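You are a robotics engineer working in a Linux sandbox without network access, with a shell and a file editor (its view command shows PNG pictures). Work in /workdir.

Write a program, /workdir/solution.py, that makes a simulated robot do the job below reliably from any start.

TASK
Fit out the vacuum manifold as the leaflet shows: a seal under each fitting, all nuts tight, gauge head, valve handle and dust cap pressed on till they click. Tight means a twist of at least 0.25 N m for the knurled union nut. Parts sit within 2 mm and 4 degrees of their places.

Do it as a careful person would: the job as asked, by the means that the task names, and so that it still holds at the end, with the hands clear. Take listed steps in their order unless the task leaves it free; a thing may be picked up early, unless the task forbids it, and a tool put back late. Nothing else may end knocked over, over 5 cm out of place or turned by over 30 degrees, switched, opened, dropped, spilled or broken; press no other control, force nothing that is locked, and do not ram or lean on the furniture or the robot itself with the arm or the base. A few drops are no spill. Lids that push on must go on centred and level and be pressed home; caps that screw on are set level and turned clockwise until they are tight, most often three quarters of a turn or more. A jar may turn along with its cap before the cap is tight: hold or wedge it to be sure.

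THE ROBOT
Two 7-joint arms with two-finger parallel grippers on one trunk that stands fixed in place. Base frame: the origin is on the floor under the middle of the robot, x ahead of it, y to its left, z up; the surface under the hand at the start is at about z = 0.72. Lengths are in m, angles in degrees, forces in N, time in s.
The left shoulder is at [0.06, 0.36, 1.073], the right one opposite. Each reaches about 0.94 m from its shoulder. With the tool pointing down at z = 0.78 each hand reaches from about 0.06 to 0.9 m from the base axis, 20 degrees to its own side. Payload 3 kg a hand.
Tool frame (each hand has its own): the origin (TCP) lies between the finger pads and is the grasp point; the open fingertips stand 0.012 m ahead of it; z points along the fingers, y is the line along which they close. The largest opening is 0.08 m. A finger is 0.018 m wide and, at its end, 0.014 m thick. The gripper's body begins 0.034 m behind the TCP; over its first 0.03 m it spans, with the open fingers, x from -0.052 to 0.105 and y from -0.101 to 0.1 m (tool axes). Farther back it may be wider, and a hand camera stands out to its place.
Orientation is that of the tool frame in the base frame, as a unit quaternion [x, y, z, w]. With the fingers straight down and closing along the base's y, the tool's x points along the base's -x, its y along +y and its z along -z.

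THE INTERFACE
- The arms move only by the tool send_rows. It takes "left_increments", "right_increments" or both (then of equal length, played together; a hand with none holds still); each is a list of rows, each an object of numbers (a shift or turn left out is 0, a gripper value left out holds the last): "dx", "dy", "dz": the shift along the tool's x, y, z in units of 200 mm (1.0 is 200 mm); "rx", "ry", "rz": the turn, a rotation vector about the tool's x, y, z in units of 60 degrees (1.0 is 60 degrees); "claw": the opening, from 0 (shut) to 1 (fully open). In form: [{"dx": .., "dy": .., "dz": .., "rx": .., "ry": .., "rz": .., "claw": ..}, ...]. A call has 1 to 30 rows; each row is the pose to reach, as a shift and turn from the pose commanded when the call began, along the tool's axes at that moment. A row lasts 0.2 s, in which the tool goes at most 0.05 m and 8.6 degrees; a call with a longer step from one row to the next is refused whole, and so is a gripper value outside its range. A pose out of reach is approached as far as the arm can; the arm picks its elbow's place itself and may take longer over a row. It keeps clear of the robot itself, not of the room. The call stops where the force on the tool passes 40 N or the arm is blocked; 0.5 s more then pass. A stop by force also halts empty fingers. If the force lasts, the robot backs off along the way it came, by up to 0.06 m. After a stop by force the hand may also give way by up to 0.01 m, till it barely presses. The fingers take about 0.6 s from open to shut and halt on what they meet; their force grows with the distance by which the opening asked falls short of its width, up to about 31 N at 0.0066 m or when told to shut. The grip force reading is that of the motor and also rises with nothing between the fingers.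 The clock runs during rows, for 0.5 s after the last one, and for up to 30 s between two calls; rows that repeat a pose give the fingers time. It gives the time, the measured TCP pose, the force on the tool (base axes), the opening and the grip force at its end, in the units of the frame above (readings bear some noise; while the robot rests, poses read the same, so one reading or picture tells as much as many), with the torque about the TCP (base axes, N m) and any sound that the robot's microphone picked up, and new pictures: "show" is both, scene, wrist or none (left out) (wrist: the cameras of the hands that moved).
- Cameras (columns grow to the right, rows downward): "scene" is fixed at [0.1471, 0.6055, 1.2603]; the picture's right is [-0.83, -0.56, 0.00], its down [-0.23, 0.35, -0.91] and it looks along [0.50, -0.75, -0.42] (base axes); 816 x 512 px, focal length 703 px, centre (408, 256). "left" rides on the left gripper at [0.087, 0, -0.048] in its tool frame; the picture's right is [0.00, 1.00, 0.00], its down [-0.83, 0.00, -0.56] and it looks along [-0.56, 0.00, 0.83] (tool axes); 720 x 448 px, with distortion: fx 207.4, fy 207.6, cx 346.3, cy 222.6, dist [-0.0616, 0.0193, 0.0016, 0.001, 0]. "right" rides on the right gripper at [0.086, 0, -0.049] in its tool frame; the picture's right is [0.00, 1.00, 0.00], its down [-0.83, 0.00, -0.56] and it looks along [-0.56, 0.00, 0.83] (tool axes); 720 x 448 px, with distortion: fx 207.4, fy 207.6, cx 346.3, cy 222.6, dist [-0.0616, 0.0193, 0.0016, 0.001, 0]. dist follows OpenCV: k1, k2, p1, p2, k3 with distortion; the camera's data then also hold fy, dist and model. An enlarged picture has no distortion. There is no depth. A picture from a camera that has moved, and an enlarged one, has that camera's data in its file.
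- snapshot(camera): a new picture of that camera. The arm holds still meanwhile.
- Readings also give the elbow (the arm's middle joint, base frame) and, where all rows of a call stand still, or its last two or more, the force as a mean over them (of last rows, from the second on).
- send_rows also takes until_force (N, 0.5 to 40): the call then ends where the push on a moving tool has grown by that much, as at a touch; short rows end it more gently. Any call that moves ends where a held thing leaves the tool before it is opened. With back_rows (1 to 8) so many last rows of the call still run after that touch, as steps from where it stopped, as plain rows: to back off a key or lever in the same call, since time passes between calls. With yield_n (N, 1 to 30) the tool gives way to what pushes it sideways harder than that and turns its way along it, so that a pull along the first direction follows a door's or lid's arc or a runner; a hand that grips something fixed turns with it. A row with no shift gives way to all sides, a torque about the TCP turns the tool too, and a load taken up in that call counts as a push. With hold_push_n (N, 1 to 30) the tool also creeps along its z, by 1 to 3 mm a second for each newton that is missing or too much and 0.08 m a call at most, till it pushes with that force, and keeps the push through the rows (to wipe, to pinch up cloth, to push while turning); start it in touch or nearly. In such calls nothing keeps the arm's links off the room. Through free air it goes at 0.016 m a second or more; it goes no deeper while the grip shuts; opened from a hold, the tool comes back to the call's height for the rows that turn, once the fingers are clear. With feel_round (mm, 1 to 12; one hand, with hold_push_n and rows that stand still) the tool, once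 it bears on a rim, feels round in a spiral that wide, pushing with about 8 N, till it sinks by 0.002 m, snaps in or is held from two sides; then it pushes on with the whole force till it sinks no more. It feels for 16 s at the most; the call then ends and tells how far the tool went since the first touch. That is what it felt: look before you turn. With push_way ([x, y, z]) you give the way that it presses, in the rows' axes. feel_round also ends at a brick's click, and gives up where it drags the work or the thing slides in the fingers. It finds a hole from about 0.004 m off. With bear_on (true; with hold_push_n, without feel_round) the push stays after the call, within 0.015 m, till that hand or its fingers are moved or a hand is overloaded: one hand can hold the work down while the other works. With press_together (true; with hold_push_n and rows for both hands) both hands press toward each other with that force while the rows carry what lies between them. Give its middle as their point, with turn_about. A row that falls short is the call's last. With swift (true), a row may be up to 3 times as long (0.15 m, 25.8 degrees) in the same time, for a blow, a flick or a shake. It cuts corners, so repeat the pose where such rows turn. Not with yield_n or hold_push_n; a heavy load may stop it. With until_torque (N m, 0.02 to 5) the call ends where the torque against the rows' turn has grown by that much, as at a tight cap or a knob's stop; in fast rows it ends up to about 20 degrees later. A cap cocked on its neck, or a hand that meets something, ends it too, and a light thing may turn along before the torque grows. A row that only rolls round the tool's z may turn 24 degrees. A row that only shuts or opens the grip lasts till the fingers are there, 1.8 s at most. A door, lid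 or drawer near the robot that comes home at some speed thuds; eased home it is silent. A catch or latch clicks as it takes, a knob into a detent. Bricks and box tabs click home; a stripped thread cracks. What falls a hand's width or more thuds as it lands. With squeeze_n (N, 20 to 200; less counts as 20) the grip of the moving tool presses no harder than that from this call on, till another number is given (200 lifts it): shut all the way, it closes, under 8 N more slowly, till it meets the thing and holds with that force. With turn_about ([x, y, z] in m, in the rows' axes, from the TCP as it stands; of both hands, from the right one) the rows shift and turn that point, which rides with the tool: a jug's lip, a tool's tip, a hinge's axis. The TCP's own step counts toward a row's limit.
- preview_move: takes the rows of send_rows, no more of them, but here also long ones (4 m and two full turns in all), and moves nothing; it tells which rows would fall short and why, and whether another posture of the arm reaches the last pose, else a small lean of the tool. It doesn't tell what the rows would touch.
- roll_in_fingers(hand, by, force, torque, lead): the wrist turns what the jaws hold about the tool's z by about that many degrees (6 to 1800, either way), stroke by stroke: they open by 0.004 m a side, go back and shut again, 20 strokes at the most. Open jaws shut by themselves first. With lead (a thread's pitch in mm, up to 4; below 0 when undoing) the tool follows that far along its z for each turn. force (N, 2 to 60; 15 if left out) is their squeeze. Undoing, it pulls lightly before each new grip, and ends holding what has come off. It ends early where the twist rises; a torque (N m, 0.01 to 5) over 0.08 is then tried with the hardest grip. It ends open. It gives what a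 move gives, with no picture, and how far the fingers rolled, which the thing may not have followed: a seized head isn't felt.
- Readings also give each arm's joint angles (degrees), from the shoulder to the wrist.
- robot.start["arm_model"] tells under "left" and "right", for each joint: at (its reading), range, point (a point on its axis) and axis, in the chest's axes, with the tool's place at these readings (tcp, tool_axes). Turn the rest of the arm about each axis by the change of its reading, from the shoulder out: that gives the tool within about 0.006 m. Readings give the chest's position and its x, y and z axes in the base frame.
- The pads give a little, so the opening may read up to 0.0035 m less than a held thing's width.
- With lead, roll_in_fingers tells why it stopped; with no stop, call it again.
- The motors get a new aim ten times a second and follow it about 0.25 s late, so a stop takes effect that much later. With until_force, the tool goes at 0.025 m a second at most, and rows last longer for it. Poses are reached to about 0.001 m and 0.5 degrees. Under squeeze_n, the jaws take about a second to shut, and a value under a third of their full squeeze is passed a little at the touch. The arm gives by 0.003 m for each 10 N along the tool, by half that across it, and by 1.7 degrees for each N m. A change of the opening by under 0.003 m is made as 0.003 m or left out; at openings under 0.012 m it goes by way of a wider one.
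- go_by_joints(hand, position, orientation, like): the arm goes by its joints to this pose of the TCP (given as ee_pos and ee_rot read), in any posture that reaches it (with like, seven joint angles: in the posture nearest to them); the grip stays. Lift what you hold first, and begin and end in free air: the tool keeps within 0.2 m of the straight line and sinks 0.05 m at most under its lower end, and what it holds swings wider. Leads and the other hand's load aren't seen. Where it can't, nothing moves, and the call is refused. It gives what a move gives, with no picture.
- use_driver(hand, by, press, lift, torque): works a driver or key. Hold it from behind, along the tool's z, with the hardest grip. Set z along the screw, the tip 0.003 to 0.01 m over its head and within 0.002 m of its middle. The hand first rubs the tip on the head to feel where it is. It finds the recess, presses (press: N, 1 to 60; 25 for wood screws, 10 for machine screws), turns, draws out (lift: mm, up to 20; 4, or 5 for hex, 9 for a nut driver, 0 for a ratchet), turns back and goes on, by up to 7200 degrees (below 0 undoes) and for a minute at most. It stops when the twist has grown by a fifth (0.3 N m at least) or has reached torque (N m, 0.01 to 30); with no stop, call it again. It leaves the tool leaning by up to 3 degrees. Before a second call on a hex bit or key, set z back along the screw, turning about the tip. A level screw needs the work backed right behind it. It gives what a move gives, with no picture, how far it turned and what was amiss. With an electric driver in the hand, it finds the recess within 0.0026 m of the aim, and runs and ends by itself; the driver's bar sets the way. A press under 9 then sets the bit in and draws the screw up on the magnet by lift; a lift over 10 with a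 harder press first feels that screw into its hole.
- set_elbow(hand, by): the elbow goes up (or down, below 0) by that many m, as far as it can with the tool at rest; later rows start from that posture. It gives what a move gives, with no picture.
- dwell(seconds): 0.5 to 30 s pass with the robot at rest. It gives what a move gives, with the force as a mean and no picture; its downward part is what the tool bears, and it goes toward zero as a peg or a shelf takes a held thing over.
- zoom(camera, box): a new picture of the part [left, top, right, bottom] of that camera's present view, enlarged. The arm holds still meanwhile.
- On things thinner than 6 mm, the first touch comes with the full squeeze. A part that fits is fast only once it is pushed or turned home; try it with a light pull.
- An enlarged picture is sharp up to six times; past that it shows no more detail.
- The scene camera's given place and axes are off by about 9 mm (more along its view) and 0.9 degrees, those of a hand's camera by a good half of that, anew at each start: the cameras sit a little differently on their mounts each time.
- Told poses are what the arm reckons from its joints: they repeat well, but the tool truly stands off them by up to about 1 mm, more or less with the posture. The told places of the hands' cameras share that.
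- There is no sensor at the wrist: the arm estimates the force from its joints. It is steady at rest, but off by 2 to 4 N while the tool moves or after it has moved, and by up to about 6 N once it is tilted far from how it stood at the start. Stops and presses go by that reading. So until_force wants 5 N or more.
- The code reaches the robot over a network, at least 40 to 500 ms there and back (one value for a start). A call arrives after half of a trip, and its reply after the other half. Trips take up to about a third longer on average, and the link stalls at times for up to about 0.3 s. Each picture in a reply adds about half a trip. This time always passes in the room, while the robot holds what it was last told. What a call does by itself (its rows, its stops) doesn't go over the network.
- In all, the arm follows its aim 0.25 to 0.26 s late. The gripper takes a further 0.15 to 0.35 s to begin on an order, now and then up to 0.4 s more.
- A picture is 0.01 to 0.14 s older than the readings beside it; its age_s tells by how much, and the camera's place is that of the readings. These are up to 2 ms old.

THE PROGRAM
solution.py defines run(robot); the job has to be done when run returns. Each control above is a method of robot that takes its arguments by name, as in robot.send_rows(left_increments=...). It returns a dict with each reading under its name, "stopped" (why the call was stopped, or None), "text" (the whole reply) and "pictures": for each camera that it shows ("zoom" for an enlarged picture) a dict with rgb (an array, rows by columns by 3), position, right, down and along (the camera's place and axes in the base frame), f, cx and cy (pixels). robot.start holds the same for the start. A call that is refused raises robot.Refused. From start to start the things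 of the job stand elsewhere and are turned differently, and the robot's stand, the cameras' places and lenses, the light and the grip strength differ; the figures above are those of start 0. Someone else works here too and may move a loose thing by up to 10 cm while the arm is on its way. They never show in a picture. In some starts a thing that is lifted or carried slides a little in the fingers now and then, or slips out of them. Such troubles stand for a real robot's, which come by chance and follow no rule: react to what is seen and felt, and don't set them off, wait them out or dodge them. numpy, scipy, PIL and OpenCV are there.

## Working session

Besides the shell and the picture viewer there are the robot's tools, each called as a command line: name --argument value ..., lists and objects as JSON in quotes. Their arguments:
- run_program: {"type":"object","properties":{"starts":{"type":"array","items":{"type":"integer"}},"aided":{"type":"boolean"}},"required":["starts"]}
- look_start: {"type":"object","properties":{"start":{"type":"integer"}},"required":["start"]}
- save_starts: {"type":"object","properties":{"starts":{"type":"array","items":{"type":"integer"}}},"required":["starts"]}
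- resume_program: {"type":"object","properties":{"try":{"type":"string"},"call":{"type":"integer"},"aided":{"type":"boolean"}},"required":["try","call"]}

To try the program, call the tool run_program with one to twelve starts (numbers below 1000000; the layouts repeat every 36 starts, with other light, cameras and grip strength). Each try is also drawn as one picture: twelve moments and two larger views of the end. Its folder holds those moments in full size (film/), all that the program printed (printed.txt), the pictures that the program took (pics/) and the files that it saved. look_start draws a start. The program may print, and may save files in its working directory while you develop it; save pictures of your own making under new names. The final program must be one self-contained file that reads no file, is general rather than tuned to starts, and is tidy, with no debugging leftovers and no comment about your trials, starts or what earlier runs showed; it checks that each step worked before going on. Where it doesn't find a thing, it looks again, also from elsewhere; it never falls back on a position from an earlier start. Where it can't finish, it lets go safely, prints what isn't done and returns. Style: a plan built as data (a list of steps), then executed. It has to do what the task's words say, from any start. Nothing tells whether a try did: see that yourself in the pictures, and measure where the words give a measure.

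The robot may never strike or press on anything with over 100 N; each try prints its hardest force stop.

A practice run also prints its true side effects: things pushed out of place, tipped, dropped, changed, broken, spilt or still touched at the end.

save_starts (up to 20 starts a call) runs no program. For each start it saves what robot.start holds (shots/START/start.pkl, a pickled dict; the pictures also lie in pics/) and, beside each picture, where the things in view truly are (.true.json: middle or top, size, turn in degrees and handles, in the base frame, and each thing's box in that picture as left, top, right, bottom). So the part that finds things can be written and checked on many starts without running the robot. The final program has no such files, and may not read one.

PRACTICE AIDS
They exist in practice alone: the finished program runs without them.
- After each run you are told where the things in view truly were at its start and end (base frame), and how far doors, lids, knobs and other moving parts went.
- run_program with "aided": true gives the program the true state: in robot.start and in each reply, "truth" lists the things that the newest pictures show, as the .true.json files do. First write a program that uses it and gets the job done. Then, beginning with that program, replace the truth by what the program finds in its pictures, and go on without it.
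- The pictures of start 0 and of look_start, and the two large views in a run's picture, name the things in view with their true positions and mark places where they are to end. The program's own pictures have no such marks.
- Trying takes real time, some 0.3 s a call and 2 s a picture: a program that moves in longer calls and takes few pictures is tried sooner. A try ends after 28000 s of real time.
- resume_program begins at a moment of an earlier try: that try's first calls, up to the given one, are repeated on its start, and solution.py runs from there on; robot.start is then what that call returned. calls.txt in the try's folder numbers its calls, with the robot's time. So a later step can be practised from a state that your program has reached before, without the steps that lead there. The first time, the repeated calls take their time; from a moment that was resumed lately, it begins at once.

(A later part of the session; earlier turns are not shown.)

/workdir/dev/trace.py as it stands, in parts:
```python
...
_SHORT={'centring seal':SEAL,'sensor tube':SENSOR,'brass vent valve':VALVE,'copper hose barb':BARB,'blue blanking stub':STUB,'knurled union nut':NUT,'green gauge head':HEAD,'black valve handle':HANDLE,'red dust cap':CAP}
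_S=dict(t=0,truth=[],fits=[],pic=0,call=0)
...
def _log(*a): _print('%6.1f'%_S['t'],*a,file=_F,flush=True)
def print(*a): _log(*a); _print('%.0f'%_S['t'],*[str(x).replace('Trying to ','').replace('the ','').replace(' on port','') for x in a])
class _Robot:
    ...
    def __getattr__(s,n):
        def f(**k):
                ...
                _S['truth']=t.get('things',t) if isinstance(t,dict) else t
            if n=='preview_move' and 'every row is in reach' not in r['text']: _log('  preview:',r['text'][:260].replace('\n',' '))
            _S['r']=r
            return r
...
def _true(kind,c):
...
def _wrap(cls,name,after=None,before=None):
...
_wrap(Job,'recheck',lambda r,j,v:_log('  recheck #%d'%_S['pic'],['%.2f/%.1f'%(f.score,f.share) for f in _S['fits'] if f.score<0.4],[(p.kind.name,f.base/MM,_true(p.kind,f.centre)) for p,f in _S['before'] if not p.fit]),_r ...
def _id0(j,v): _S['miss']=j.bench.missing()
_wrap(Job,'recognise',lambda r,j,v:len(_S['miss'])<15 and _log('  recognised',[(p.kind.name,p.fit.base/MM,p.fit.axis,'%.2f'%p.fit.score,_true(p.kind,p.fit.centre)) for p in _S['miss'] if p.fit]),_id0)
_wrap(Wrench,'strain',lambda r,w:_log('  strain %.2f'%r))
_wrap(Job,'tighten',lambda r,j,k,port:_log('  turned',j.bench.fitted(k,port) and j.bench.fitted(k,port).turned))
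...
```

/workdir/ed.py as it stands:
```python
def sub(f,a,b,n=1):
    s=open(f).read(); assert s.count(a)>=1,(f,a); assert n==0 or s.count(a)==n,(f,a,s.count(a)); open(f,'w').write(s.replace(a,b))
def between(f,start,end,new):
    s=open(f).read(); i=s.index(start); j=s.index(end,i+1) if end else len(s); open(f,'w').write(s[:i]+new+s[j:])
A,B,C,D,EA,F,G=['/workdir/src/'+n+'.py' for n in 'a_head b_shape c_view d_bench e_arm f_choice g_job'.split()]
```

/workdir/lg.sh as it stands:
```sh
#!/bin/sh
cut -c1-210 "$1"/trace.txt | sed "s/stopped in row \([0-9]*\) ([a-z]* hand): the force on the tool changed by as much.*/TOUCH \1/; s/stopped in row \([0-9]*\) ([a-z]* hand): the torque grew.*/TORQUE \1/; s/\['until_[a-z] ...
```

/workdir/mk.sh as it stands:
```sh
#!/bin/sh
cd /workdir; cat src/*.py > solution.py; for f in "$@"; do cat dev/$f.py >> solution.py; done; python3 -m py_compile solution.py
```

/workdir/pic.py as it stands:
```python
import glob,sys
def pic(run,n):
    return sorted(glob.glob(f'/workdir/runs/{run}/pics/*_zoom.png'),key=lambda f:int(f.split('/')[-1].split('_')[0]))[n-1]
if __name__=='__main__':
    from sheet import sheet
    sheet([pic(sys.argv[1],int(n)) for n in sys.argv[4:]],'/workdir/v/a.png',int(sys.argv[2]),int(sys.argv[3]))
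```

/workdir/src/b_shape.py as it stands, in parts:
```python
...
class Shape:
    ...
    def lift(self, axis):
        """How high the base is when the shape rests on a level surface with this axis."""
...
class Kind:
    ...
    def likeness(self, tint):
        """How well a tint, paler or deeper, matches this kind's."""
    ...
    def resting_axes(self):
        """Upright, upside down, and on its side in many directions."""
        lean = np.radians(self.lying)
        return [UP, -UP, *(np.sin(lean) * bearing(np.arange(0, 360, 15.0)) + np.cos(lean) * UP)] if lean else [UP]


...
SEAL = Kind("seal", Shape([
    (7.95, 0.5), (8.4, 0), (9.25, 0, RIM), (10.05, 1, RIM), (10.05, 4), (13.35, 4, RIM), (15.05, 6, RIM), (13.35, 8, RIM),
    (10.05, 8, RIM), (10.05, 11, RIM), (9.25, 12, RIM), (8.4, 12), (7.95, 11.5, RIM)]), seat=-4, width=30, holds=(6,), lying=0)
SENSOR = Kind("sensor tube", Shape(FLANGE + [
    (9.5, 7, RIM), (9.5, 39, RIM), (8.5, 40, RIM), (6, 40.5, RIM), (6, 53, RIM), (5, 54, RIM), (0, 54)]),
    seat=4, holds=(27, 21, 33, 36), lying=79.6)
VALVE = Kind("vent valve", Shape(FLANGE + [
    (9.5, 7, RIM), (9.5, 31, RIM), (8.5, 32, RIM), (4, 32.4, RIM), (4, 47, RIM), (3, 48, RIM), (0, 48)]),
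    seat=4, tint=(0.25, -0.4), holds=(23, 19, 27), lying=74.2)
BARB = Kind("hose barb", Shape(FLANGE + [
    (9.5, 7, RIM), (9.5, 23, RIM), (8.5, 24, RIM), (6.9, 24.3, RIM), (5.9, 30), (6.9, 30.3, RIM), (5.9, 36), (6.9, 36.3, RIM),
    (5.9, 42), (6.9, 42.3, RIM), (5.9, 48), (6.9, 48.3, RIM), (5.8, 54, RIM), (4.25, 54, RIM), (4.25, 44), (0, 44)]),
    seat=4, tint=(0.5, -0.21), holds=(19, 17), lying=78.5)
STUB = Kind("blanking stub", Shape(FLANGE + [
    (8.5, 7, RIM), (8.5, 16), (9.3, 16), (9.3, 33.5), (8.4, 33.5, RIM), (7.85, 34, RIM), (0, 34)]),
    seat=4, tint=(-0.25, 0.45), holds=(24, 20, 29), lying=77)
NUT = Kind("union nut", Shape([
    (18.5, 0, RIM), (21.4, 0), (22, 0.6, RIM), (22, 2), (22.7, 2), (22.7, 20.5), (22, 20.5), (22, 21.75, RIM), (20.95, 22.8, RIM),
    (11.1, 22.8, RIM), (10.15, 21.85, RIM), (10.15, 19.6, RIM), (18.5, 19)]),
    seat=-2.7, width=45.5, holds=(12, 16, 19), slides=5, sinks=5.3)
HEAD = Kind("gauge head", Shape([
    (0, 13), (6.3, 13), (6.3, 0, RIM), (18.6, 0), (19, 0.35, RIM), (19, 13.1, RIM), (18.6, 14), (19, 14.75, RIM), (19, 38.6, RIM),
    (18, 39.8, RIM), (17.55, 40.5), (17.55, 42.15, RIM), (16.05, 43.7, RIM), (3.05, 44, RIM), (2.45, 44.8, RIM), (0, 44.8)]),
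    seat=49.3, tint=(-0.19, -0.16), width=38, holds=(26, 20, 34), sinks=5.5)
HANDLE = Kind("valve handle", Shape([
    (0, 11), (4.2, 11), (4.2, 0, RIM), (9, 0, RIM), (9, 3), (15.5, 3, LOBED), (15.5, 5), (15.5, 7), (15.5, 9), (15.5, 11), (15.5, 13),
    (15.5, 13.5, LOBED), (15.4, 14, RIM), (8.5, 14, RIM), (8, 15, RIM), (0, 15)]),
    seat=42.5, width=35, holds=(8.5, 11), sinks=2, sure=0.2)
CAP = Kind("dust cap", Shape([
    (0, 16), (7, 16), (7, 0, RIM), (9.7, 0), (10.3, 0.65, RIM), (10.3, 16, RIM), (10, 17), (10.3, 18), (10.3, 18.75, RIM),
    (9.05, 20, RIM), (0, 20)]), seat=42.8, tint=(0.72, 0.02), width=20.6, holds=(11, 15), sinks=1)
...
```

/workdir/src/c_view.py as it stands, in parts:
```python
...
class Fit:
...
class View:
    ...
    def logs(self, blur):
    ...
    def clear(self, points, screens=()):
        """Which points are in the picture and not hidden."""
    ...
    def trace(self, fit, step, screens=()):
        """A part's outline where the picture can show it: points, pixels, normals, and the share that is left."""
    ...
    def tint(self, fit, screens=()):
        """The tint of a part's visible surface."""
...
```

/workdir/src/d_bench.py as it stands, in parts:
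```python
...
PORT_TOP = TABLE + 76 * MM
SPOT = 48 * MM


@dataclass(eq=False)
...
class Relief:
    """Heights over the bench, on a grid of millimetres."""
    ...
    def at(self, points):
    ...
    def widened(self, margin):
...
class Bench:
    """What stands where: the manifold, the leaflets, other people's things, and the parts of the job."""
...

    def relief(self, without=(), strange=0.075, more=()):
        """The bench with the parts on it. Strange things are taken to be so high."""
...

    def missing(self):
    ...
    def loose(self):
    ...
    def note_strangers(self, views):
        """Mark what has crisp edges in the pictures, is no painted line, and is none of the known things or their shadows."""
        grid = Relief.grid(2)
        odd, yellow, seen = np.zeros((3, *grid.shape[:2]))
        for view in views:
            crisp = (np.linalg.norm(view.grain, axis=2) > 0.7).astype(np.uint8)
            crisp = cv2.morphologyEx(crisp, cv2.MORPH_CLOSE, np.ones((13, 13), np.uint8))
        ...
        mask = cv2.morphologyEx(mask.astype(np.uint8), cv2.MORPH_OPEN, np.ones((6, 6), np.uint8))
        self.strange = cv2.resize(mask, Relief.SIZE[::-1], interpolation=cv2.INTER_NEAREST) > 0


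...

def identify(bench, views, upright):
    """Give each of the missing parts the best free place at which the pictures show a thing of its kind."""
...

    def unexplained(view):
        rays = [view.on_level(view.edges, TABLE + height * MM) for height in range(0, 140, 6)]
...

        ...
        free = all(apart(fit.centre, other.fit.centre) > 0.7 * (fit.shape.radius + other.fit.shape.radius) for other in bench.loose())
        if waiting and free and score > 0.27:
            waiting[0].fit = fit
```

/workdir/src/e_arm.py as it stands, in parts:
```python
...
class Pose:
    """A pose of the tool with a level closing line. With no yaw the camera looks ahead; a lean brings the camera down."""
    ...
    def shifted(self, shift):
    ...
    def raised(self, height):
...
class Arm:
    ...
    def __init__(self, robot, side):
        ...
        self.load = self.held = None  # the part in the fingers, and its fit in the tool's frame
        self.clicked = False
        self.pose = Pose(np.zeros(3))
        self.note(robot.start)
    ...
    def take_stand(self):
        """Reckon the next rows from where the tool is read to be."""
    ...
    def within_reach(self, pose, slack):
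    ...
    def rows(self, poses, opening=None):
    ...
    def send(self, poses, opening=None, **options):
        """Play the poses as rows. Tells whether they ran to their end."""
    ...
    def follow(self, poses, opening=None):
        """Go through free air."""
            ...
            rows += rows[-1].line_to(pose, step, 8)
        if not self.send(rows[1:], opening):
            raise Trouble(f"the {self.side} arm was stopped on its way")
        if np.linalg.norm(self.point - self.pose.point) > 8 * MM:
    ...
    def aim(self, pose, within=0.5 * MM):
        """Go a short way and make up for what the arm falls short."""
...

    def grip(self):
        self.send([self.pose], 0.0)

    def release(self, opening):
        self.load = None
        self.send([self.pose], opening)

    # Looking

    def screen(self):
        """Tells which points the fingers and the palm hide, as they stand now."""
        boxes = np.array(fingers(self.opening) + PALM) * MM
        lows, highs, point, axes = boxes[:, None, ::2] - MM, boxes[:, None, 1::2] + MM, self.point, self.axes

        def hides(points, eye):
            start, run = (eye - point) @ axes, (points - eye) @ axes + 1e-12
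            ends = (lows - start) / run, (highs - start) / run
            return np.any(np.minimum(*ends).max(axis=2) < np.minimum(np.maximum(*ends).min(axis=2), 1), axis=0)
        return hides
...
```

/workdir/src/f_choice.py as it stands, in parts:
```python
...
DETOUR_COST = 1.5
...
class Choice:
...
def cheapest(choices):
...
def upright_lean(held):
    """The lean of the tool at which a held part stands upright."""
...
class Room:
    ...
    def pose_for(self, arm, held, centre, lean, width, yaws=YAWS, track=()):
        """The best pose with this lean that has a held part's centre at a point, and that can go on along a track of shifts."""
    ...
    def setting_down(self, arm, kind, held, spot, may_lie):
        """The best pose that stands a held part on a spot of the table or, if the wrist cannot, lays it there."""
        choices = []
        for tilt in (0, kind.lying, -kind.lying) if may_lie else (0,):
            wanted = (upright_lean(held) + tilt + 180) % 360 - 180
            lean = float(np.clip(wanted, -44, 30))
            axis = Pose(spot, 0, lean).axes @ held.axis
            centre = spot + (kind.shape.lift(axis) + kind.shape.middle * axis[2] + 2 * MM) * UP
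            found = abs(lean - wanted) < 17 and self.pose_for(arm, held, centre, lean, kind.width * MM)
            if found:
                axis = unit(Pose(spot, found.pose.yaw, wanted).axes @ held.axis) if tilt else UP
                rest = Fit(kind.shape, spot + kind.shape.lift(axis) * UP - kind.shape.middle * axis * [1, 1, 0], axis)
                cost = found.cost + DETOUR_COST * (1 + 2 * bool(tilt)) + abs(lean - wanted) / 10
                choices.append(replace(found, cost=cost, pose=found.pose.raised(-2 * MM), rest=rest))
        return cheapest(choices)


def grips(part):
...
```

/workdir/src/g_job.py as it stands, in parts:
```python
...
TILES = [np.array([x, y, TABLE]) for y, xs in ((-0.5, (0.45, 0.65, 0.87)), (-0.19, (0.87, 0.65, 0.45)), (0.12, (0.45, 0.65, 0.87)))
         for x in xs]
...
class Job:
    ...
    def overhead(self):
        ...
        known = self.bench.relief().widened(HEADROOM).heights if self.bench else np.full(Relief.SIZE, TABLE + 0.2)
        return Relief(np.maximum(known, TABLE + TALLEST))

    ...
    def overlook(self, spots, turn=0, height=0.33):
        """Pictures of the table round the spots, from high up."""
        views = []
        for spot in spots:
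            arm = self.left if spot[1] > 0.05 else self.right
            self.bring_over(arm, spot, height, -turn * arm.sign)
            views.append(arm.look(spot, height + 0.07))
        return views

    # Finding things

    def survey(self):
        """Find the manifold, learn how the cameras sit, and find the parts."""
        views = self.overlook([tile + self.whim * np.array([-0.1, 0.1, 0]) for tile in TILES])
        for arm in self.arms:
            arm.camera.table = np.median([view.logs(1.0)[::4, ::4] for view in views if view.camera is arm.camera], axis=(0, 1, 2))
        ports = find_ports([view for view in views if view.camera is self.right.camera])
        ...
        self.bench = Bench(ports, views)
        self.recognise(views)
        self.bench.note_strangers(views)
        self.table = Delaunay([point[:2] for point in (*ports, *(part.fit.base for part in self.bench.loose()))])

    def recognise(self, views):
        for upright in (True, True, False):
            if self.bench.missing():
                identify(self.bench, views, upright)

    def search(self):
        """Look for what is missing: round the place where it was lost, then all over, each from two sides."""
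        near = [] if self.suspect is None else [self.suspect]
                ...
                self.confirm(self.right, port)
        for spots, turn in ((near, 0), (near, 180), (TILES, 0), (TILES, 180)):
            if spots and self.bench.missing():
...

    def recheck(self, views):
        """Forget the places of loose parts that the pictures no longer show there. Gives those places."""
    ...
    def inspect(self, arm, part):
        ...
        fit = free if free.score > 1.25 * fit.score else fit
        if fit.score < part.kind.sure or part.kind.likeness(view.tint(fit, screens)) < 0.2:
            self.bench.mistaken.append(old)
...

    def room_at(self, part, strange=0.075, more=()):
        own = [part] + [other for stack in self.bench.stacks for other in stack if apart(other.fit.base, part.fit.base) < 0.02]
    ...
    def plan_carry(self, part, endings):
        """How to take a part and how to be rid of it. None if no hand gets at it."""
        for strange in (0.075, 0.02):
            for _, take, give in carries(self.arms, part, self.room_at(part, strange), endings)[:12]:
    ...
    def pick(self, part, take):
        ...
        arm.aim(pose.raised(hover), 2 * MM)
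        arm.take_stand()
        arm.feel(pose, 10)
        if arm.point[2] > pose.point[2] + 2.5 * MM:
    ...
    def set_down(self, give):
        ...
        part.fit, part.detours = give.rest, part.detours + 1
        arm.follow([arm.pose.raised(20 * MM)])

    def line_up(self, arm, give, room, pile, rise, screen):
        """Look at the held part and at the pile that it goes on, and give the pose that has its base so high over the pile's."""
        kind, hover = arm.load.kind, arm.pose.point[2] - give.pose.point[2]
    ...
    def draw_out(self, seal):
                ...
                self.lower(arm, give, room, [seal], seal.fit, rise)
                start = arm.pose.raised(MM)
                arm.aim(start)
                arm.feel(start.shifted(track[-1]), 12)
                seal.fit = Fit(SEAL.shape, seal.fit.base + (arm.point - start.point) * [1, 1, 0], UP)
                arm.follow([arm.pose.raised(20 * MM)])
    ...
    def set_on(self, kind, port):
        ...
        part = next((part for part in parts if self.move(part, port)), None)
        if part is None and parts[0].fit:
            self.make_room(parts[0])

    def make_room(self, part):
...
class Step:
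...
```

```bash
cd /workdir; ./lg.sh runs/019_start31 | grep -v preview: | sed -n '/carry sensor/,$p' | head -32; for s in 12 15; do echo == $s; ./lg.sh runs/019_start$s | grep -v preview: | grep -B5 -A4 "force on the tool\|blocked" | head -24; done
```

```text
 236.9 carry sensor tube [507.9 -203.9 720. ] ax [0. 0. 1.] r y0 l0 c0.0 > ASIDE r y0 l0 c1.5 held [0. 0. 3.] call 125
 245.0 inspect #37 ['0.65', '0.68'] (([508.8, -203.6, 720. ]), 0) err [0.8 -0.6 0. ] tilt 0
 249.8 send r n1 z 749.8 yaw 0 e [-0.3 0.3 -0.2] f [0.2 2. -1.8] tz -0.04 w 18.5 
 257.2 send r n16 z 749.6 yaw -0 e [-0.3 0.1 5.6] f [1. 1.2 -0.5] tz -0.06 w 18.5 TOUCH 16
 258.3 send r n1 z 749.6 yaw -0 e [0. 0. 0.] f [1.2 1.4 -1.1] tz -0.06 w 29.4 
 259.1 carry sensor tube [510. -205. 720.] ax [0. 0. 1.] NONE call 136
 290.7 recheck #38 []
 290.7 carry gauge head [851.6 -249.7 720. ] ax [0. 0. 1.] r y-10 l5 c0.4 > ASIDE r y0 l5 c1.7 held [0.3 0. 12.6] call 140
 297.7 inspect #39 ['0.66', '0.73'] (([852.8, -249.2, 720. ]), 0) err [0.8 -0.2 0.4] tilt 0
 301.6 send r n1 z 754.8 yaw -10 e [-0.2 -0. -0.2] f [-0.6 1. -1.4] tz -0.01 w 37.4 
 311.1 send r n16 z 755.0 yaw -0 e [0.4 -0. 6. ] f [0.5 0.3 -0.6] tz 0.01 w 37.4 TOUCH 14
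 312.1 send r n1 z 754.9 yaw -0 e [0. -0.1 -0.1] f [0.7 0.3 -0.7] tz 0.02 w 48.3 
 312.8 STEP set the seal on port SPARE call 150
 317.0 recheck #40 []
 317.0 carry seal [869.2 -116.3 720. ] ax [0. 0. 1.] NONE call 153
 317.0 carry sensor tube [510. -205. 720.] ax [0. 0. 1.] NONE call 153
 317.0 carry sensor tube [510. -205. 720.] ax [0. 0. 1.] r y0 l-20 c0.8 > r y170 l-20 c2.0 held [-9.1 0. 14.5] call 154
 350.6 inspect #41 ['0.62', '0.64'] (([509.5, -205.4, 720. ]), 0) err [0.5 -0.4 0. ] tilt 0
 355.6 send r n1 z 763.0 yaw 0 e [-0.8 -0.4 -0.7] f [1.7 1.7 -0.5] tz 0.00 w 17.8 
 363.4 load #42 0.50 sh 0.81 moved [-0.1 1.5 1.8] turn 0.9 err [-0.5 -0.8 -1.4] tilt 0
 363.4 pile #43 0.66 sh 0.38 [-0.2 0.4 0. ] seat z 772.7
 376.0 send r n24 z 770.6 yaw 170 e [-0.1 4.3 0.9] f [-0.4 4.1 9.3] tz 0.05 w 17.8 
 376.9 send r n1 z 784.1 yaw 170 e [-1.4 1.5 -5.6] f [-0.4 -0.6 -0.8] tz 0.05 w 17.8 
 378.1 send r n2 z 827.9 yaw 170 e [-1.6 0.9 -6.8] f [-1.6 -0.9 -1.8] tz 0.11 w 17.8 
 383.8 send r n26 z 784.0 yaw 0 e [-1.3 2.1 -5.7] f [2.2 2.8 -1.7] tz 0.03 w 17.8 
 387.1 send r n16 z 763.0 yaw 0 e [-1.4 1.9 4.3] f [1.7 2.4 -1. ] tz 0.14 w 17.8 TOUCH 14
 388.4 send r n1 z 763.0 yaw 0 e [0. 0. 0.] f [1.8 2.5 -1. ] tz 0.14 w 29.0 
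 389.1 STEP set the seal on port SPARE call 180
 393.5 recheck #44 []
 393.5 carry seal [853.4 -230.9 720. ] ax [0. 0. 1.] r y0 l5 c0.8 > r y0 l5 c0.2 held [-6. 0. 9.] call 184
 397.5 inspect #45 ['0.60', '0.63'] (([852.1, -233. , 720. ]), 0) err [0.1 0. 0. ] tilt 0
 401.3 send r n1 z 734.2 yaw 0 e [-0. 0.1 -0.2] f [0.6 -0.1 -1.6] tz 0.11 w 27.6 
== 12
 827.2 send r n1 z 813.3 yaw 147 e [-0. -0.9 -0.7] f [0. -1.1 -1.3] tz 0.10 w 44.9 
 828.0 send r n1 z 813.3 yaw 144 e [-0.1 -0.8 -0.7] f [0.2 -3. -1.1] tz 0.13 w 44.4 
 828.9 send r n1 z 813.3 yaw 141 e [-0.1 -0.9 -0.7] f [-0.8 -0.6 -1.3] tz 0.02 w 44.2 
 829.7 send r n1 z 813.3 yaw 138 e [-0. -1. -0.7] f [1.1 -2. -1.5] tz 0.54 w 43.9 
 830.6 send r n1 z 813.3 yaw 135 e [-0.1 -0.9 -0.7] f [-0.4 -3.5 -0.8] tz 0.84 w 44.2 
 832.2 send r n1 z 813.5 yaw 137 e [0.3 -1. -0.5] f [0.3 2. -1. ] tz -0.05 w 48.8 stopped in row 1 (right hand): the force on the tool passed its limit at 40 
 832.2 strain 0.89
 833.0 confirm #83 0.68 sh 0.79 [0.5 -0.1 0.7] tilt 0.1 err [0.5 1.3 1.1] tilt 0
 833.0 turned 970.9289352746208
 833.0 STEP set the gauge head on port GAUGE call 547
== 15
 821.9 send r n1 z 813.4 yaw 150 e [0.5 0.1 -0.6] f [-0.7 -1.4 0. ] tz -0.05 w 44.4 
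 823.6 send r n7 z 813.4 yaw 94 e [-1.3 0. -0.6] f [1.8 -0.3 1.8] tz -0.23 w 44.4 TORQUE 6
 824.7 send r n1 z 813.3 yaw 94 e [0.7 -0.9 -0.1] f [1.4 -1.9 0.2] tz 0.12 w 55.4 
 829.6 send r n1 z 813.5 yaw 150 e [0.5 0.1 -0.5] f [3.1 2.1 -1. ] tz 0.13 w 44.7 
 830.4 send r n1 z 813.4 yaw 147 e [0.2 0.2 -0.6] f [3.4 2.7 -0.7] tz 0.74 w 44.9 
 831.6 send r n1 z 813.3 yaw 148 e [0.4 -0.9 -0.7] f [0.3 -2.2 -1.1] tz -0.01 w 49.9 stopped in row 1 (right hand): the force on the tool passed its limit at 40 
 831.6 strain 0.75
 832.4 confirm #90 0.68 sh 0.77 [-0.7 0.2 0.6] tilt 0.3 err [0.6 -0.6 1. ] tilt 0
 832.4 turned 920.1115470124442
 832.4 STEP set the gauge head on port GAUGE call 539
```

```bash
cd /workdir; rm -rf src_019; cp -r src src_019; cat > e1.py <<'E'
from ed import *
for a,b in (('79.6','100.4'),('74.2','103.7'),('78.5','101.5'),('lying=77)','lying=103)')): sub(B,a if 'lying' in a else 'lying='+a,b if 'lying' in b else 'lying='+b)

# bench
sub(D,'''        """Mark what has crisp edges in the pictures, is no painted line, and is none of the known things or their shadows."""
''','''        """Mark what has crisp edges in the pictures, is no painted line, and is none of the known things or their shadows.

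        What no picture shows is kept clear of as well.
        """
''')
sub(D,'''        self.strange = cv2.resize(mask, Relief.SIZE[::-1], interpolation=cv2.INTER_NEAREST) > 0
''','''        self.strange, unseen = (cv2.resize(cells.astype(np.uint8), Relief.SIZE[::-1], interpolation=cv2.INTER_NEAREST) > 0
                                for cells in (mask, seen == 0))
        self.fixed = np.maximum(self.fixed, TABLE + unseen * STRANGE)
''')
sub(D,'SPOT = 48 * MM\n','SPOT = 48 * MM\nSTRANGE = 75 * MM  # how high a thing is taken to be that is none of the job\'s\n')
sub(D,'def relief(self, without=(), strange=0.075, more=()):','def relief(self, without=(), strange=STRANGE, more=()):')
between(D,'def identify(','    def unexplained','''def identify(bench, views, upright, among_strangers=False):
    """Give each of the missing parts the best free place at which the pictures show a thing of its kind."""
    if not bench.missing():
        return
    screens, known = [bench.relief(strange=0).screen], bench.relief(strange=0 if among_strangers else STRANGE).widened(3 * MM)

''')
sub(D,'''        if waiting and free and score > 0.27:
            waiting[0].fit = fit''','''        if waiting and free and score > (0.15 + kind.sure if among_strangers else 0.27):
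            waiting[0].fit = fit
            if among_strangers:
                bench.strange &= Relief(fits=[fit]).widened(20 * MM).heights < TABLE + MM''')

# arm
sub(EA,'''        self.clicked = False
        self.pose = Pose(np.zeros(3))''','''        self.shut = self.bumped = self.clicked = False
        self.pose = Pose(np.zeros(3))''')
sub(EA,'''        if not self.send(rows[1:], opening):
            raise Trouble''','''        self.bumped = not self.send(rows[1:], opening)
        if self.bumped:
            raise Trouble''')
between(EA,'    def grip(self):','    # Looking','''    def grip(self):
        self.shut = True
        self.send([self.pose], 0.0)

    def release(self, opening):
        self.load, self.shut = None, False
        if not self.send([self.pose], opening):
            self.send([self.pose], opening)

    def come_free(self):
        """Let go of what is not being carried, and rise from what the hand has run into."""
        self.take_stand()
        if self.shut and not self.load:
            self.release(self.opening + 10 * MM)
        if self.bumped:
            self.follow([self.within_reach(self.pose.raised(0.06), 3 * MM)])

''')

# choice
between(F,'        choices = []\n        for tilt in','        return cheapest(choices)','''        choices = []
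        for tilt, limits in itertools.product((0, kind.lying, -kind.lying) if may_lie else (0,), ((-44, 30), (-52, 35), (-60, 40))):
            wanted = (upright_lean(held) + tilt + 180) % 360 - 180
            lean = float(np.clip(wanted, *limits))
            if abs(lean - wanted) > 20 or (lean == wanted and choices):
                continue
            axis = Pose(spot, 0, lean).axes @ held.axis
            centre = spot + (kind.shape.lift(axis) + kind.shape.middle * axis[2] + 2 * MM) * UP
            found = self.pose_for(arm, held, centre, lean, kind.width * MM)
            if found:
                axis = unit(Pose(spot, found.pose.yaw, wanted).axes @ held.axis) if tilt else UP
                rest = Fit(kind.shape, spot + kind.shape.lift(axis) * UP - kind.shape.middle * axis * [1, 1, 0], axis)
                cost = found.cost + DETOUR_COST * (1 + 2 * bool(tilt)) + abs(lean - wanted) / 10
                choices.append(replace(found, cost=cost, pose=found.pose.raised(-2 * MM), rest=rest))
''')

# job
sub(G,'return Relief(np.maximum(known, TABLE + TALLEST))','return Relief(np.maximum(known, TABLE + TALLEST + 0.05 * self.whim))')
sub(G,'''        self.recognise(views)
        self.bench.note_strangers(views)
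''','''        for again in (False, False, True):
            more = self.overlook(TILES, 180) if again and self.bench.missing() else []
            identify(self.bench, views + more, upright=True)
        self.bench.note_strangers(views)
''')
between(G,'    def recognise(','    def search','''    def recognise(self, views):
        """Find missing parts, however they lie; and failing that, among the things that were taken for other people's."""
        for _ in range(2):
            identify(self.bench, views, upright=False)
        identify(self.bench, views, upright=True, among_strangers=True)

''')
sub(G,'''        if fit.score < part.kind.sure or part.kind.likeness(view.tint(fit, screens)) < 0.2:''','''        if fit.score < part.kind.sure + 0.2 * (part.kind.likeness(view.tint(fit, screens)) < 0.2):''')
sub(G,'def room_at(self, part, strange=0.075, more=()):','def room_at(self, part, strange=STRANGE, more=()):')
sub(G,'for strange in (0.075, 0.02):','for strange in (STRANGE, 0.02):')
sub(G,'''                start = arm.pose.raised(MM)
                arm.aim(start)
                arm.feel(start.shifted(track[-1]), 12)
''','''                start = replace(arm.pose, point=arm.point + 0.5 * MM * UP)
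                arm.follow([start])
                arm.feel(start.shifted(track[-1]), 12)
''')
sub(G,'''                arm.follow([arm.pose.raised(20 * MM)])
                self.put_away(arm)
''','''                arm.follow([arm.pose.raised(20 * MM)])
                self.measure_load(arm)
                self.put_away(arm)
''')
sub(G,'''        if part is None and parts[0].fit:
            self.make_room(parts[0])
''','''        if part is None and all(part.fit for part in parts):
            self.make_room(max(parts, key=lambda part: part.fit.score))
''')
sub(G,'''            arm.take_stand()
            if arm.load:''','''            arm.come_free()
            if arm.load:''')
E
python3 e1.py && ./mk.sh trace; cat t12.py
```

```text
# offline planner test from truth
from vis import *
from truth import truth
import sys
class FakeRobot:
    def __init__(s,i): s.start=pickle.load(open(f'shots/{i}/start.pkl','rb'))
Arm.reaches=lambda s,*p: True
Job.park=Job.glance=lambda s,a: True
def make(i):
    B=pickle.load(open(f'v/bench{i}.pkl','rb')); j=Job(FakeRobot(i)); Bench.note_leaflets=lambda s,v:None
    b=j.bench=Bench(B['P'],[]); f=B['fixed'].copy()
    m=Relief(fits=[s[0].fit for s in b.stacks]).widened(2*MM).heights>TABLE+MM
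    b.fixed=np.where(m,b.fixed,f)
    for n,c,t in truth(i):
        p=next(p for p in b.missing() if p.kind is K[n]); p.fit=Fit(p.kind.shape,np.r_[c[:2],TABLE],UP)
    j.table=Delaunay([p[:2] for p in (*b.ports,*(q.fit.base for q in b.loose()))])
    return j
def desc(c): return '%s y%.0f l%.0f c%.1f'%(c.arm.side[0],c.pose.yaw,c.pose.lean,c.cost)
if __name__=='__main__':
  for i in [int(a) for a in sys.argv[1:]] or surveys():
    j=make(i); b=j.bench; out=[]; t0=time.time(); S={}
    def pick(part,take): take.arm.load=part; take.arm.held=take.held; part.fit=None; S['take']=take; take.arm.point=take.pose.point
    def note(give,tag):
        take=S['take']; part=give.arm.load
        if take.cost+give.cost>0.9: out.append(f'{part.kind.name.split()[-1]}: {desc(take)} > {tag} {desc(give)}')
    def set_down(give): note(give,'ASIDE'); give.arm.load.fit=give.rest; give.arm.load.detours+=1; give.arm.load=None
    def mount(give,port): note(give,port); p=give.arm.load; p.fit=b.seat(p.kind,port); b.stacks[port].append(p); give.arm.load=None
    def lower(arm,give,*a): note(give,'ON SEAL'); arm.pose=give.pose; arm.point=give.pose.point
    def feel(s,pose,*a): out.append('drag %s'%((pose.point-s.point)*1000).round()); s.pose=pose; s.point=pose.point
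    j.pick,j.set_down,j.mount,j.lower=pick,set_down,mount,lower; Arm.feel=feel; Arm.aim=Arm.follow=lambda *a:None
    j.clear_way()
    for st in plan()[2:]:
        try:
            if st.action is Job.set_on:
                for k in range(7):
                    if not st.done(j): st.do(j)
                if not st.done(j): raise Trouble('4 moves')
            elif st.action is Job.tighten:
                seat=b.seat(NUT,st.port,True); w=sweeps(j.arms,Room(b.relief(b.stacks[st.port])),seat,PORT_TOP+b.pile(st.port).shape.height)
                if not w or w[0][1][0].lean: out.append('T%d %s l%d %d..%d'%(st.port,w[0][0].side[0],w[0][1][0].lean,w[0][1][0].yaw,w[0][1][-1].yaw) if w else 'T NONE')
                b.fitted(NUT,st.port).fit=seat
        except Trouble as e:
            out.append('FAIL '+str(e)); p=next(p for p in b.missing()+b.loose() if p.kind is st.kind); p.fit=b.seat(p.kind,st.port); b.stacks[st.port].append(p)
    print(i,'%.0fs'%(time.time()-t0),b.ports[0][:2].round(3),' | '.join(out),flush=True)
```

```bash
cd /workdir; cat > e1.py <<'E'
from ed import *
between(F,'        choices = []\n        for tilt, limits','        return cheapest(choices)','''        choices = []
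        for tilt in (0, kind.lying, -kind.lying) if may_lie else (0,):
            wanted = (upright_lean(held) + tilt + 180) % 360 - 180
            for lean in np.unique(np.clip(wanted, (-44, -52, -60), (30, 35, 40))):
                axis = Pose(spot, 0, lean).axes @ held.axis
                centre = spot + (kind.shape.lift(axis) + kind.shape.middle * axis[2] + 2 * MM) * UP
                found = abs(lean - wanted) < 20 and self.pose_for(arm, held, centre, lean, kind.width * MM)
                if found:
                    axis = unit(Pose(spot, found.pose.yaw, wanted).axes @ held.axis) if tilt else UP
                    rest = Fit(kind.shape, spot + kind.shape.lift(axis) * UP - kind.shape.middle * axis * [1, 1, 0], axis)
                    cost = found.cost + DETOUR_COST * (1 + 2 * bool(tilt)) + abs(lean - wanted) / 10
                    choices.append(replace(found, cost=cost, pose=found.pose.raised(-2 * MM), rest=rest))
''')
E
python3 e1.py; cat > t18.py <<'E'
# offline: identify lying parts in recorded pictures, and plan their recovery
from t12 import *
from t14 import load
from pic import pic
def bench_of(run):
    B=pickle.load(open(f'runs/{run}/bench.pkl','rb')); i=int(run.split('start')[1]); j=Job(FakeRobot(i%36 if i%36 in (0,) else 0)); Bench.note_leaflets=lambda s,v:None
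    b=j.bench=Bench(B['P'],[]); b.fixed=B['fixed']; b.strange=B['strange']
    for n,base,ax,sc in B['parts']:
        p=next(p for p in b.missing() if p.kind.name==n); p.fit=Fit(p.kind.shape,base,ax,sc)
    j.table=Delaunay([p[:2] for p in (*b.ports,*(q.fit.base for q in b.loose()))])
    l=[x for x in open(f'runs/{run}/trace.txt') if ' survey ' in x][0]
    ms=[np.array([float(v) for v in s.split('])')[0].split(',')]) for s in l.split('array([')[1:]]
    return j,ms
def table(run,ns): return np.median([load(pic(run,n)[:-4],np.zeros(6)).logs(1.0)[::4,::4] for n in ns],axis=(0,1,2))
if __name__=='__main__':
  ims=[]
  for run,kind,ns,side in (('019_start19',VALVE,(49,50,52,53),0),('019_start21',SENSOR,(44,49,50),1)):
    j,ms=bench_of(run); b=j.bench; tb=table(run,range(1,7) if side==0 else range(7,10))
    part=next(p for p in b.parts if p.kind is kind)
    for n in ns:
        v=load(pic(run,n)[:-4],ms[side]); v.camera.table=tb; part.fit=None; t=time.time()
        j.recognise([v]); print(run,n,part.fit and (part.fit.centre,part.fit.axis,round(part.fit.score,2)),'%.1fs'%(time.time()-t))
        if part.fit:
            ims.append(draw(v,[part.fit],2,(300,300)))
            t=time.time(); w=j.plan_carry(part,[j.aside(part)]); print('   ',w and (desc(w[0]),desc(w[1]),w[1].rest.axis,upright_lean(w[0].held),w[0].held.centre),'%.1fs'%(time.time()-t))
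  tile(ims,4,'v/a.png')
E
python3 t18.py
```

```text
019_start19 49 (array([ 0.5619, -0.6695,  0.7309]), array([-0.5885,  0.773 , -0.2368]), 0.62) 3.5s
    None 1.3s
019_start19 50 (array([ 0.5619, -0.6701,  0.7309]), array([-0.5931,  0.7695, -0.2368]), 0.6) 3.0s
    None 1.2s
019_start19 52 (array([ 0.5619, -0.6698,  0.7309]), array([-0.6085,  0.7574, -0.2368]), 0.57) 3.7s
    None 1.2s
019_start19 53 (array([ 0.5624, -0.6676,  0.7309]), array([-0.6036,  0.7613, -0.2368]), 0.58) 4.2s
    None 1.3s
019_start21 44 (array([0.5277, 0.2732, 0.747 ]), array([ 0.,  0., -1.]), 0.36) 3.8s
    None 16.9s
019_start21 49 (array([0.5099, 0.1314, 0.7315]), array([-0.978 ,  0.1048, -0.1805]), 0.59) 3.0s
    ('l y-6 l0 c0.0', 'l y0 l0 c4.5', array([-0.9836, -0.    , -0.1805]), -100.4, array([0.   , 0.   , 0.003])) 6.2s
019_start21 50 (array([0.51  , 0.1313, 0.7315]), array([-0.9769,  0.1144, -0.1805]), 0.6) 3.8s
    ('l y-7 l0 c0.0', 'l y0 l0 c4.5', array([-0.9836,  0.    , -0.1805]), -100.39999999999999, array([0.   , 0.   , 0.003])) 6.2s
```

```bash
cd /workdir; cat > t19.py <<'E'
from t18 import *
ims=[]
for run in sys.argv[1:]:
    j,ms=bench_of(run); h=j.bench.relief().heights
    im=cv2.applyColorMap(np.clip((h-TABLE)/0.1*255,0,255).astype(np.uint8),cv2.COLORMAP_TURBO); im[j.bench.strange]=(255,255,255)
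    ims.append(cv2.resize(im[::-1,::-1],None,fx=0.45,fy=0.45,interpolation=cv2.INTER_AREA))
tile(ims,2,'v/a.png')
E
python3 t19.py 019_start19 019_start21 019_start8 019_start31
```

```text
(no output)
```

View /workdir/v/a.png

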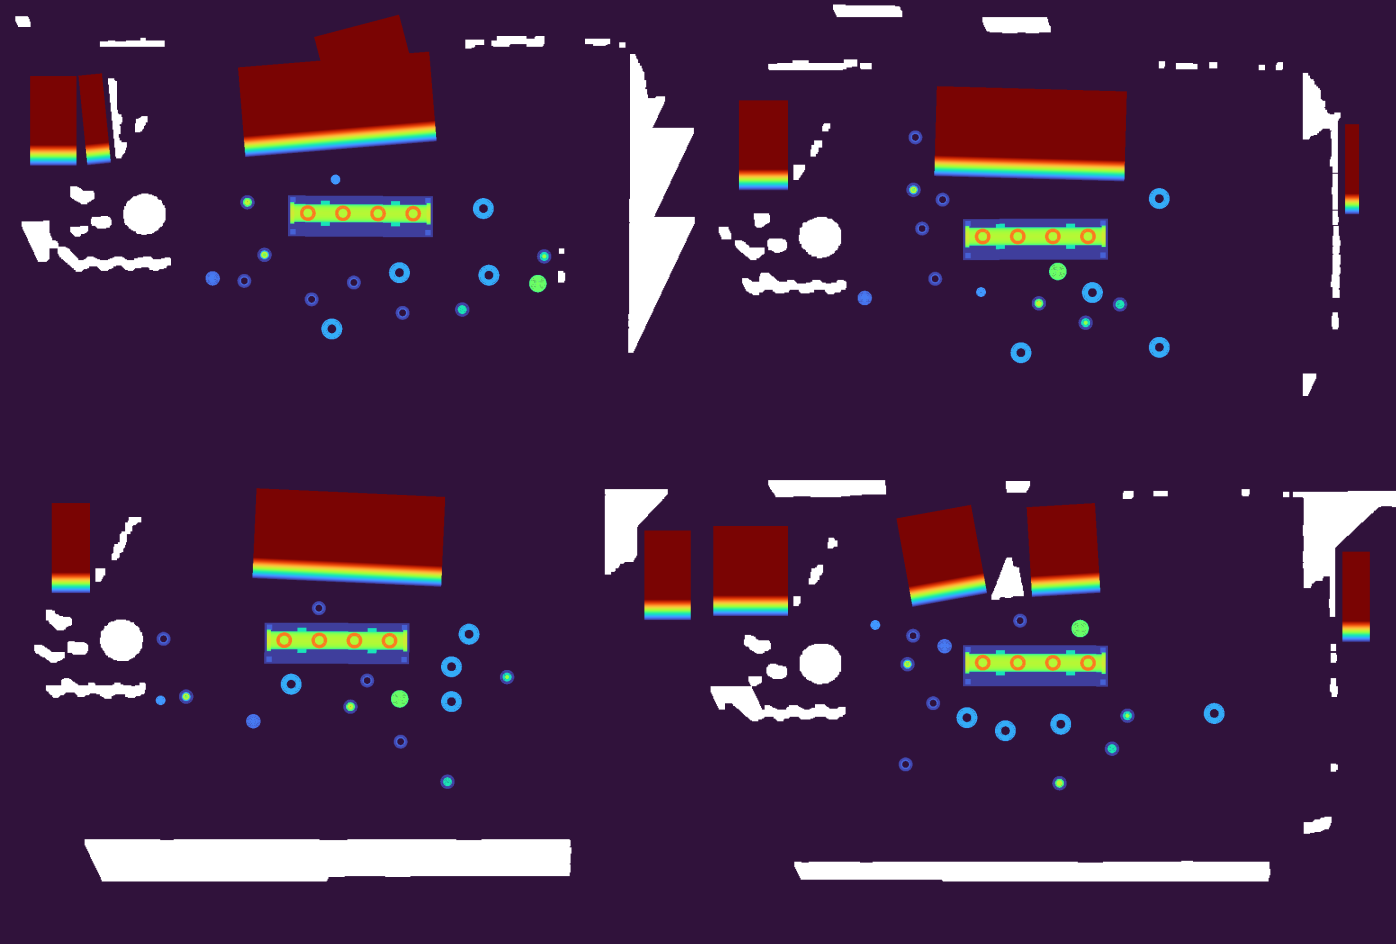

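```bash
cd /workdir; cat > e1.py <<'E'
from ed import *
sub(B,'''        """Upright, upside down, and on its side in many directions."""
        lean = np.radians(self.lying)
        return [UP, -UP, *(np.sin(lean) * bearing(np.arange(0, 360, 15.0)) + np.cos(lean) * UP)] if lean else [UP]
''','''        """Upright, upside down if its ends are alike in width, and on its side in many directions."""
        lean = np.radians(self.lying)
        sideways = np.sin(lean) * bearing(np.arange(0, 360, 15.0)) + np.cos(lean) * UP
        return [UP, *[-UP] * (self.lying == 90), *sideways] if lean else [UP]
''')
sub(D,'''        self.strange, unseen = (''','''        _, labels, stats, _ = cv2.connectedComponentsWithStats(mask)
        mask &= stats[labels, cv2.CC_STAT_AREA] * (2 * MM) ** 2 > (25 * MM) ** 2
        self.strange, unseen = (''')
sub(D,'''def identify(bench, views, upright, among_strangers=False):
    """Give each of the missing parts the best free place at which the pictures show a thing of its kind."""''','''def identify(bench, views, upright=False, plainly=False, among_strangers=False):
    """Give each of the missing parts the best free place at which the pictures show a thing of its kind."""''')
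sub(D,'(0.15 + kind.sure if among_strangers else 0.27)','(0.15 + kind.sure if plainly else 0.27)')
between(G,'    def recognise(','    def search','')
between(G,'        for spots, turn in ((near, 0)','    def recheck','''        views = []
        for spots, turn in ((near, 0), (near, 180), (TILES, 0), (TILES, 180)):
            if spots and self.bench.missing():
                fresh = self.overlook(spots, turn)
                self.recheck(fresh)
                identify(self.bench, fresh, plainly=True)
                views += fresh
        identify(self.bench, views, upright=True, plainly=True, among_strangers=True)
        identify(self.bench, views)
        if self.bench.missing():
            self.bench.mistaken.clear()
        self.suspect = None

''')
sub(G,'            self.recognise(views)\n','            identify(self.bench, views, plainly=True)\n')
sub(G,'for strange in (STRANGE, 0.02):','for strange in (STRANGE, 0.02, 0)[:3 if self.whim else 2]:')
sub(F,'DETOUR_COST * (1 + 2 * bool(tilt))','DETOUR_COST * (1 + 5 * bool(tilt))')
sub('dev/trace.py','''def _id0(j,v): _S['miss']=j.bench.missing()
_wrap(Job,'recognise',lambda r,j,v:len(_S['miss'])<15 and _log('  recognised',[(p.kind.name,p.fit.base/MM,p.fit.axis,'%.2f'%p.fit.score,_true(p.kind,p.fit.centre)) for p in _S['miss'] if p.fit]),_id0)
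''','''_identify=identify
def identify(b,v,**k):
    miss=b.missing(); _identify(b,v,**k)
    if 0<len(miss)<15: _log('  recognised',list(k),[(p.kind.name,p.fit.base/MM,p.fit.axis,'%.2f'%p.fit.score,_true(p.kind,p.fit.centre)) for p in miss if p.fit])
''')
sub('dev/trace.py',"_log('  preview:',r['text'][:260].replace('\\n',' '))","_log('  preview:',r['text'][:200].replace('\\n',' '))")
sub('t18.py','j.recognise([v])','identify(b,[v],plainly=True)')
sub('t18.py',"b.strange=B['strange']","_,lb,st,_=cv2.connectedComponentsWithStats(B['strange'].astype(np.uint8)); b.strange=B['strange']&(st[lb,4]>625)")
E
python3 e1.py; python3 t18.py
```

```text
019_start19 49 (array([ 0.5619, -0.6695,  0.7309]), array([-0.5885,  0.773 , -0.2368]), 0.62) 3.3s
    ('r y-53 l0 c0.1', 'r y0 l0 c9.0', array([-0.9715, -0.    , -0.2368]), -103.7, array([ 0.001 , -0.    ,  0.0032])) 1.3s
019_start19 50 (array([ 0.5619, -0.6701,  0.7309]), array([-0.5931,  0.7695, -0.2368]), 0.6) 2.8s
    ('r y-52 l0 c0.1', 'r y0 l0 c9.0', array([-0.9715, -0.    , -0.2368]), -103.7, array([ 0.001 , -0.    ,  0.0032])) 1.3s
019_start19 52 (array([ 0.5619, -0.6698,  0.7309]), array([-0.6085,  0.7574, -0.2368]), 0.57) 3.3s
    ('r y-51 l0 c0.1', 'r y0 l0 c9.0', array([-0.9715,  0.    , -0.2368]), -103.7, array([0.001 , 0.    , 0.0032])) 1.3s
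019_start19 53 (array([ 0.5624, -0.6676,  0.7309]), array([-0.6036,  0.7613, -0.2368]), 0.58) 3.7s
    ('r y-52 l0 c0.1', 'r y0 l0 c9.0', array([-0.9715, -0.    , -0.2368]), -103.7, array([ 0.001 , -0.    ,  0.0062])) 1.3s
019_start21 44 None 3.3s
019_start21 49 None 2.7s
019_start21 50 (array([0.51  , 0.1313, 0.7315]), array([-0.9769,  0.1144, -0.1805]), 0.6) 3.6s
    ('l y-7 l28 c1.1', 'l y0 l-60 c5.2', array([0., 0., 1.]), -72.4, array([0.   , 0.   , 0.006])) 6.2s
```

```bash
cd /workdir; cat > t20.py <<'E'
from t18 import *
j,ms=bench_of('019_start19'); b=j.bench
for kind in (SENSOR,VALVE,BARB,STUB,NUT,HEAD,HANDLE,CAP):
    part=next(p for p in b.parts if p.kind is kind); old=part.fit
    spot=j.free_spot(old.base,[part]); out=[]
    for ax in [kind.resting_axes()[k] for k in (-24,-12)]+[-UP]*(kind.lying==90):
        part.fit=Fit(kind.shape,spot+kind.shape.lift(ax)*UP-kind.shape.middle*ax*[1,1,0],ax); t=time.time()
        w=j.plan_carry(part,[j.aside(part)])
        out.append((desc(w[0]),desc(w[1]),round(w[1].rest.axis[2],1),'res %.0f'%(upright_lean(w[0].held)-w[1].pose.lean),'%.0fs'%(time.time()-t)) if w else None)
    print(kind.name,spot[:2],out,flush=True); part.fit=old
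E
python3 t20.py
```

```text
sensor tube [ 0.525 -0.01 ] [('r y0 l-44 c2.2', 'r y10 l40 c4.8', np.float64(1.0), 'res 16', '4s'), ('r y0 l28 c1.2', 'r y100 l-60 c5.3', np.float64(1.0), 'res -12', '5s')]
vent valve [ 0.49 -0.22] [('r y180 l28 c1.6', 'r y60 l-60 c5.6', np.float64(1.0), 'res -16', '3s'), ('r y0 l28 c1.1', 'r y60 l-60 c5.6', np.float64(1.0), 'res -16', '3s')]
hose barb [ 0.585 -0.025] [('r y0 l-44 c1.8', 'r y0 l40 c4.9', np.float64(1.0), 'res 18', '1s'), ('r y0 l28 c1.2', 'r y140 l-60 c5.5', np.float64(1.0), 'res -14', '1s')]
blanking stub [ 0.49 -0.22] [('r y180 l28 c1.6', 'r y60 l-60 c5.5', np.float64(1.0), 'res -15', '3s'), ('r y0 l28 c1.1', 'r y60 l-60 c5.5', np.float64(1.0), 'res -15', '4s')]
union nut [ 0.475 -0.17 ] [('r y0 l-44 c1.8', 'r y0 l35 c4.0', np.float64(1.0), 'res 11', '15s'), ('r y0 l36 c1.5', 'r y-40 l-54 c3.8', np.float64(1.0), 'res 0', '15s'), ('r y0 l28 c1.1', 'r y20 l-60 c11.6', np.float64(-0.0), 'res -92', '7s')]
gauge head [ 0.49 -0.22] [('r y0 l-44 c1.8', 'r y0 l40 c3.7', np.float64(1.0), 'res 6', '12s'), ('r y0 l28 c1.1', 'r y60 l-60 c4.2', np.float64(1.0), 'res -2', '14s'), ('r y10 l36 c1.5', 'r y-10 l-54 c11.2', np.float64(0.0), 'res -90', '8s')]
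valve handle [ 0.525 -0.01 ] [('r y0 l-36 c1.9', 'r y10 l35 c4.8', np.float64(1.0), 'res 19', '5s'), ('r y0 l36 c1.5', 'r y100 l-52 c3.9', np.float64(1.0), 'res -2', '9s'), ('l y-10 l-44 c1.8', 'l y-10 l35 c11.5', np.float64(-0.0), 'res 101', '5s')]
dust cap [ 0.525 -0.01 ] [('r y0 l-36 c1.9', 'r y10 l35 c4.8', np.float64(1.0), 'res 19', '3s'), ('r y0 l28 c1.2', 'r y100 l-52 c4.7', np.float64(1.0), 'res -10', '5s'), ('r y10 l28 c1.2', 'r y100 l-52 c12.2', np.float64(-0.0), 'res -100', '5s')]
```

```bash
cd /workdir; cat > dev/topple.py <<'E'


# ======== DEV: drop parts on purpose and stand them up again
def _topple(job,kind,port):
    b=job.bench; part=next((p for p in b.loose() if p.kind is kind),None)
    rng=np.random.default_rng(int(1e4*b.ports[0][0])+port)
    if not part or not job.glance(part): return
    w=job.plan_carry(part,[lambda a,h:Choice(0,a,Pose(np.array([0.55,-0.1,0.9])),0)])
    if not w: return
    take=w[0]; arm=take.arm; p0=part.fit.base; job.pick(part,take)
    goal=b.ports[port%4]+0.14*b.front; spot=p0+(goal-p0)*rng.uniform(0,1); spot[2]=TABLE
    if b.relief().widened(0.03).at(spot)>TABLE+MM: spot=job.free_spot(spot)
    job.bring(arm,Pose(spot+0.1*UP,rng.uniform(-60,60),rng.choice([-40,-30,25,35])))
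    arm.release(0.07); job.suspect=spot; arm.robot.dwell(seconds=1)
def _stand(job,kind,port):
    b=job.bench
    if job.suspect is not None or any(p.kind is kind for p in b.missing()): job.search()
    if any(p.kind is kind for p in b.missing()): raise Trouble('not found '+kind.name)
    for part in b.loose():
        if part.kind is kind:
            if not job.glance(part): raise Trouble('gone')
            if part.fit.axis[2]<0.9:
                if not job.move(part): job.make_room(part)
                return
    print('stands',kind.name,[(round(o['tilt'])) for o in _S['truth'] if _SHORT.get(o['name']) is kind])
    _S['ok',port]=True
class _T(Step):
    def done(s,job): return s.tried if s.action is _topple else _S.get(('ok',s.port),False)
def plan():
    steps=[Step('survey',Job.survey)]
    for k,kind in enumerate((SENSOR,VALVE,BARB,STUB,HEAD,CAP,HANDLE,NUT,SEAL)):
        steps+=[_T('drop '+kind.name,_topple,kind,k),_T('stand '+kind.name,_stand,kind,k)]
    return steps
E
./mk.sh trace topple
```

```text
(no output)
```

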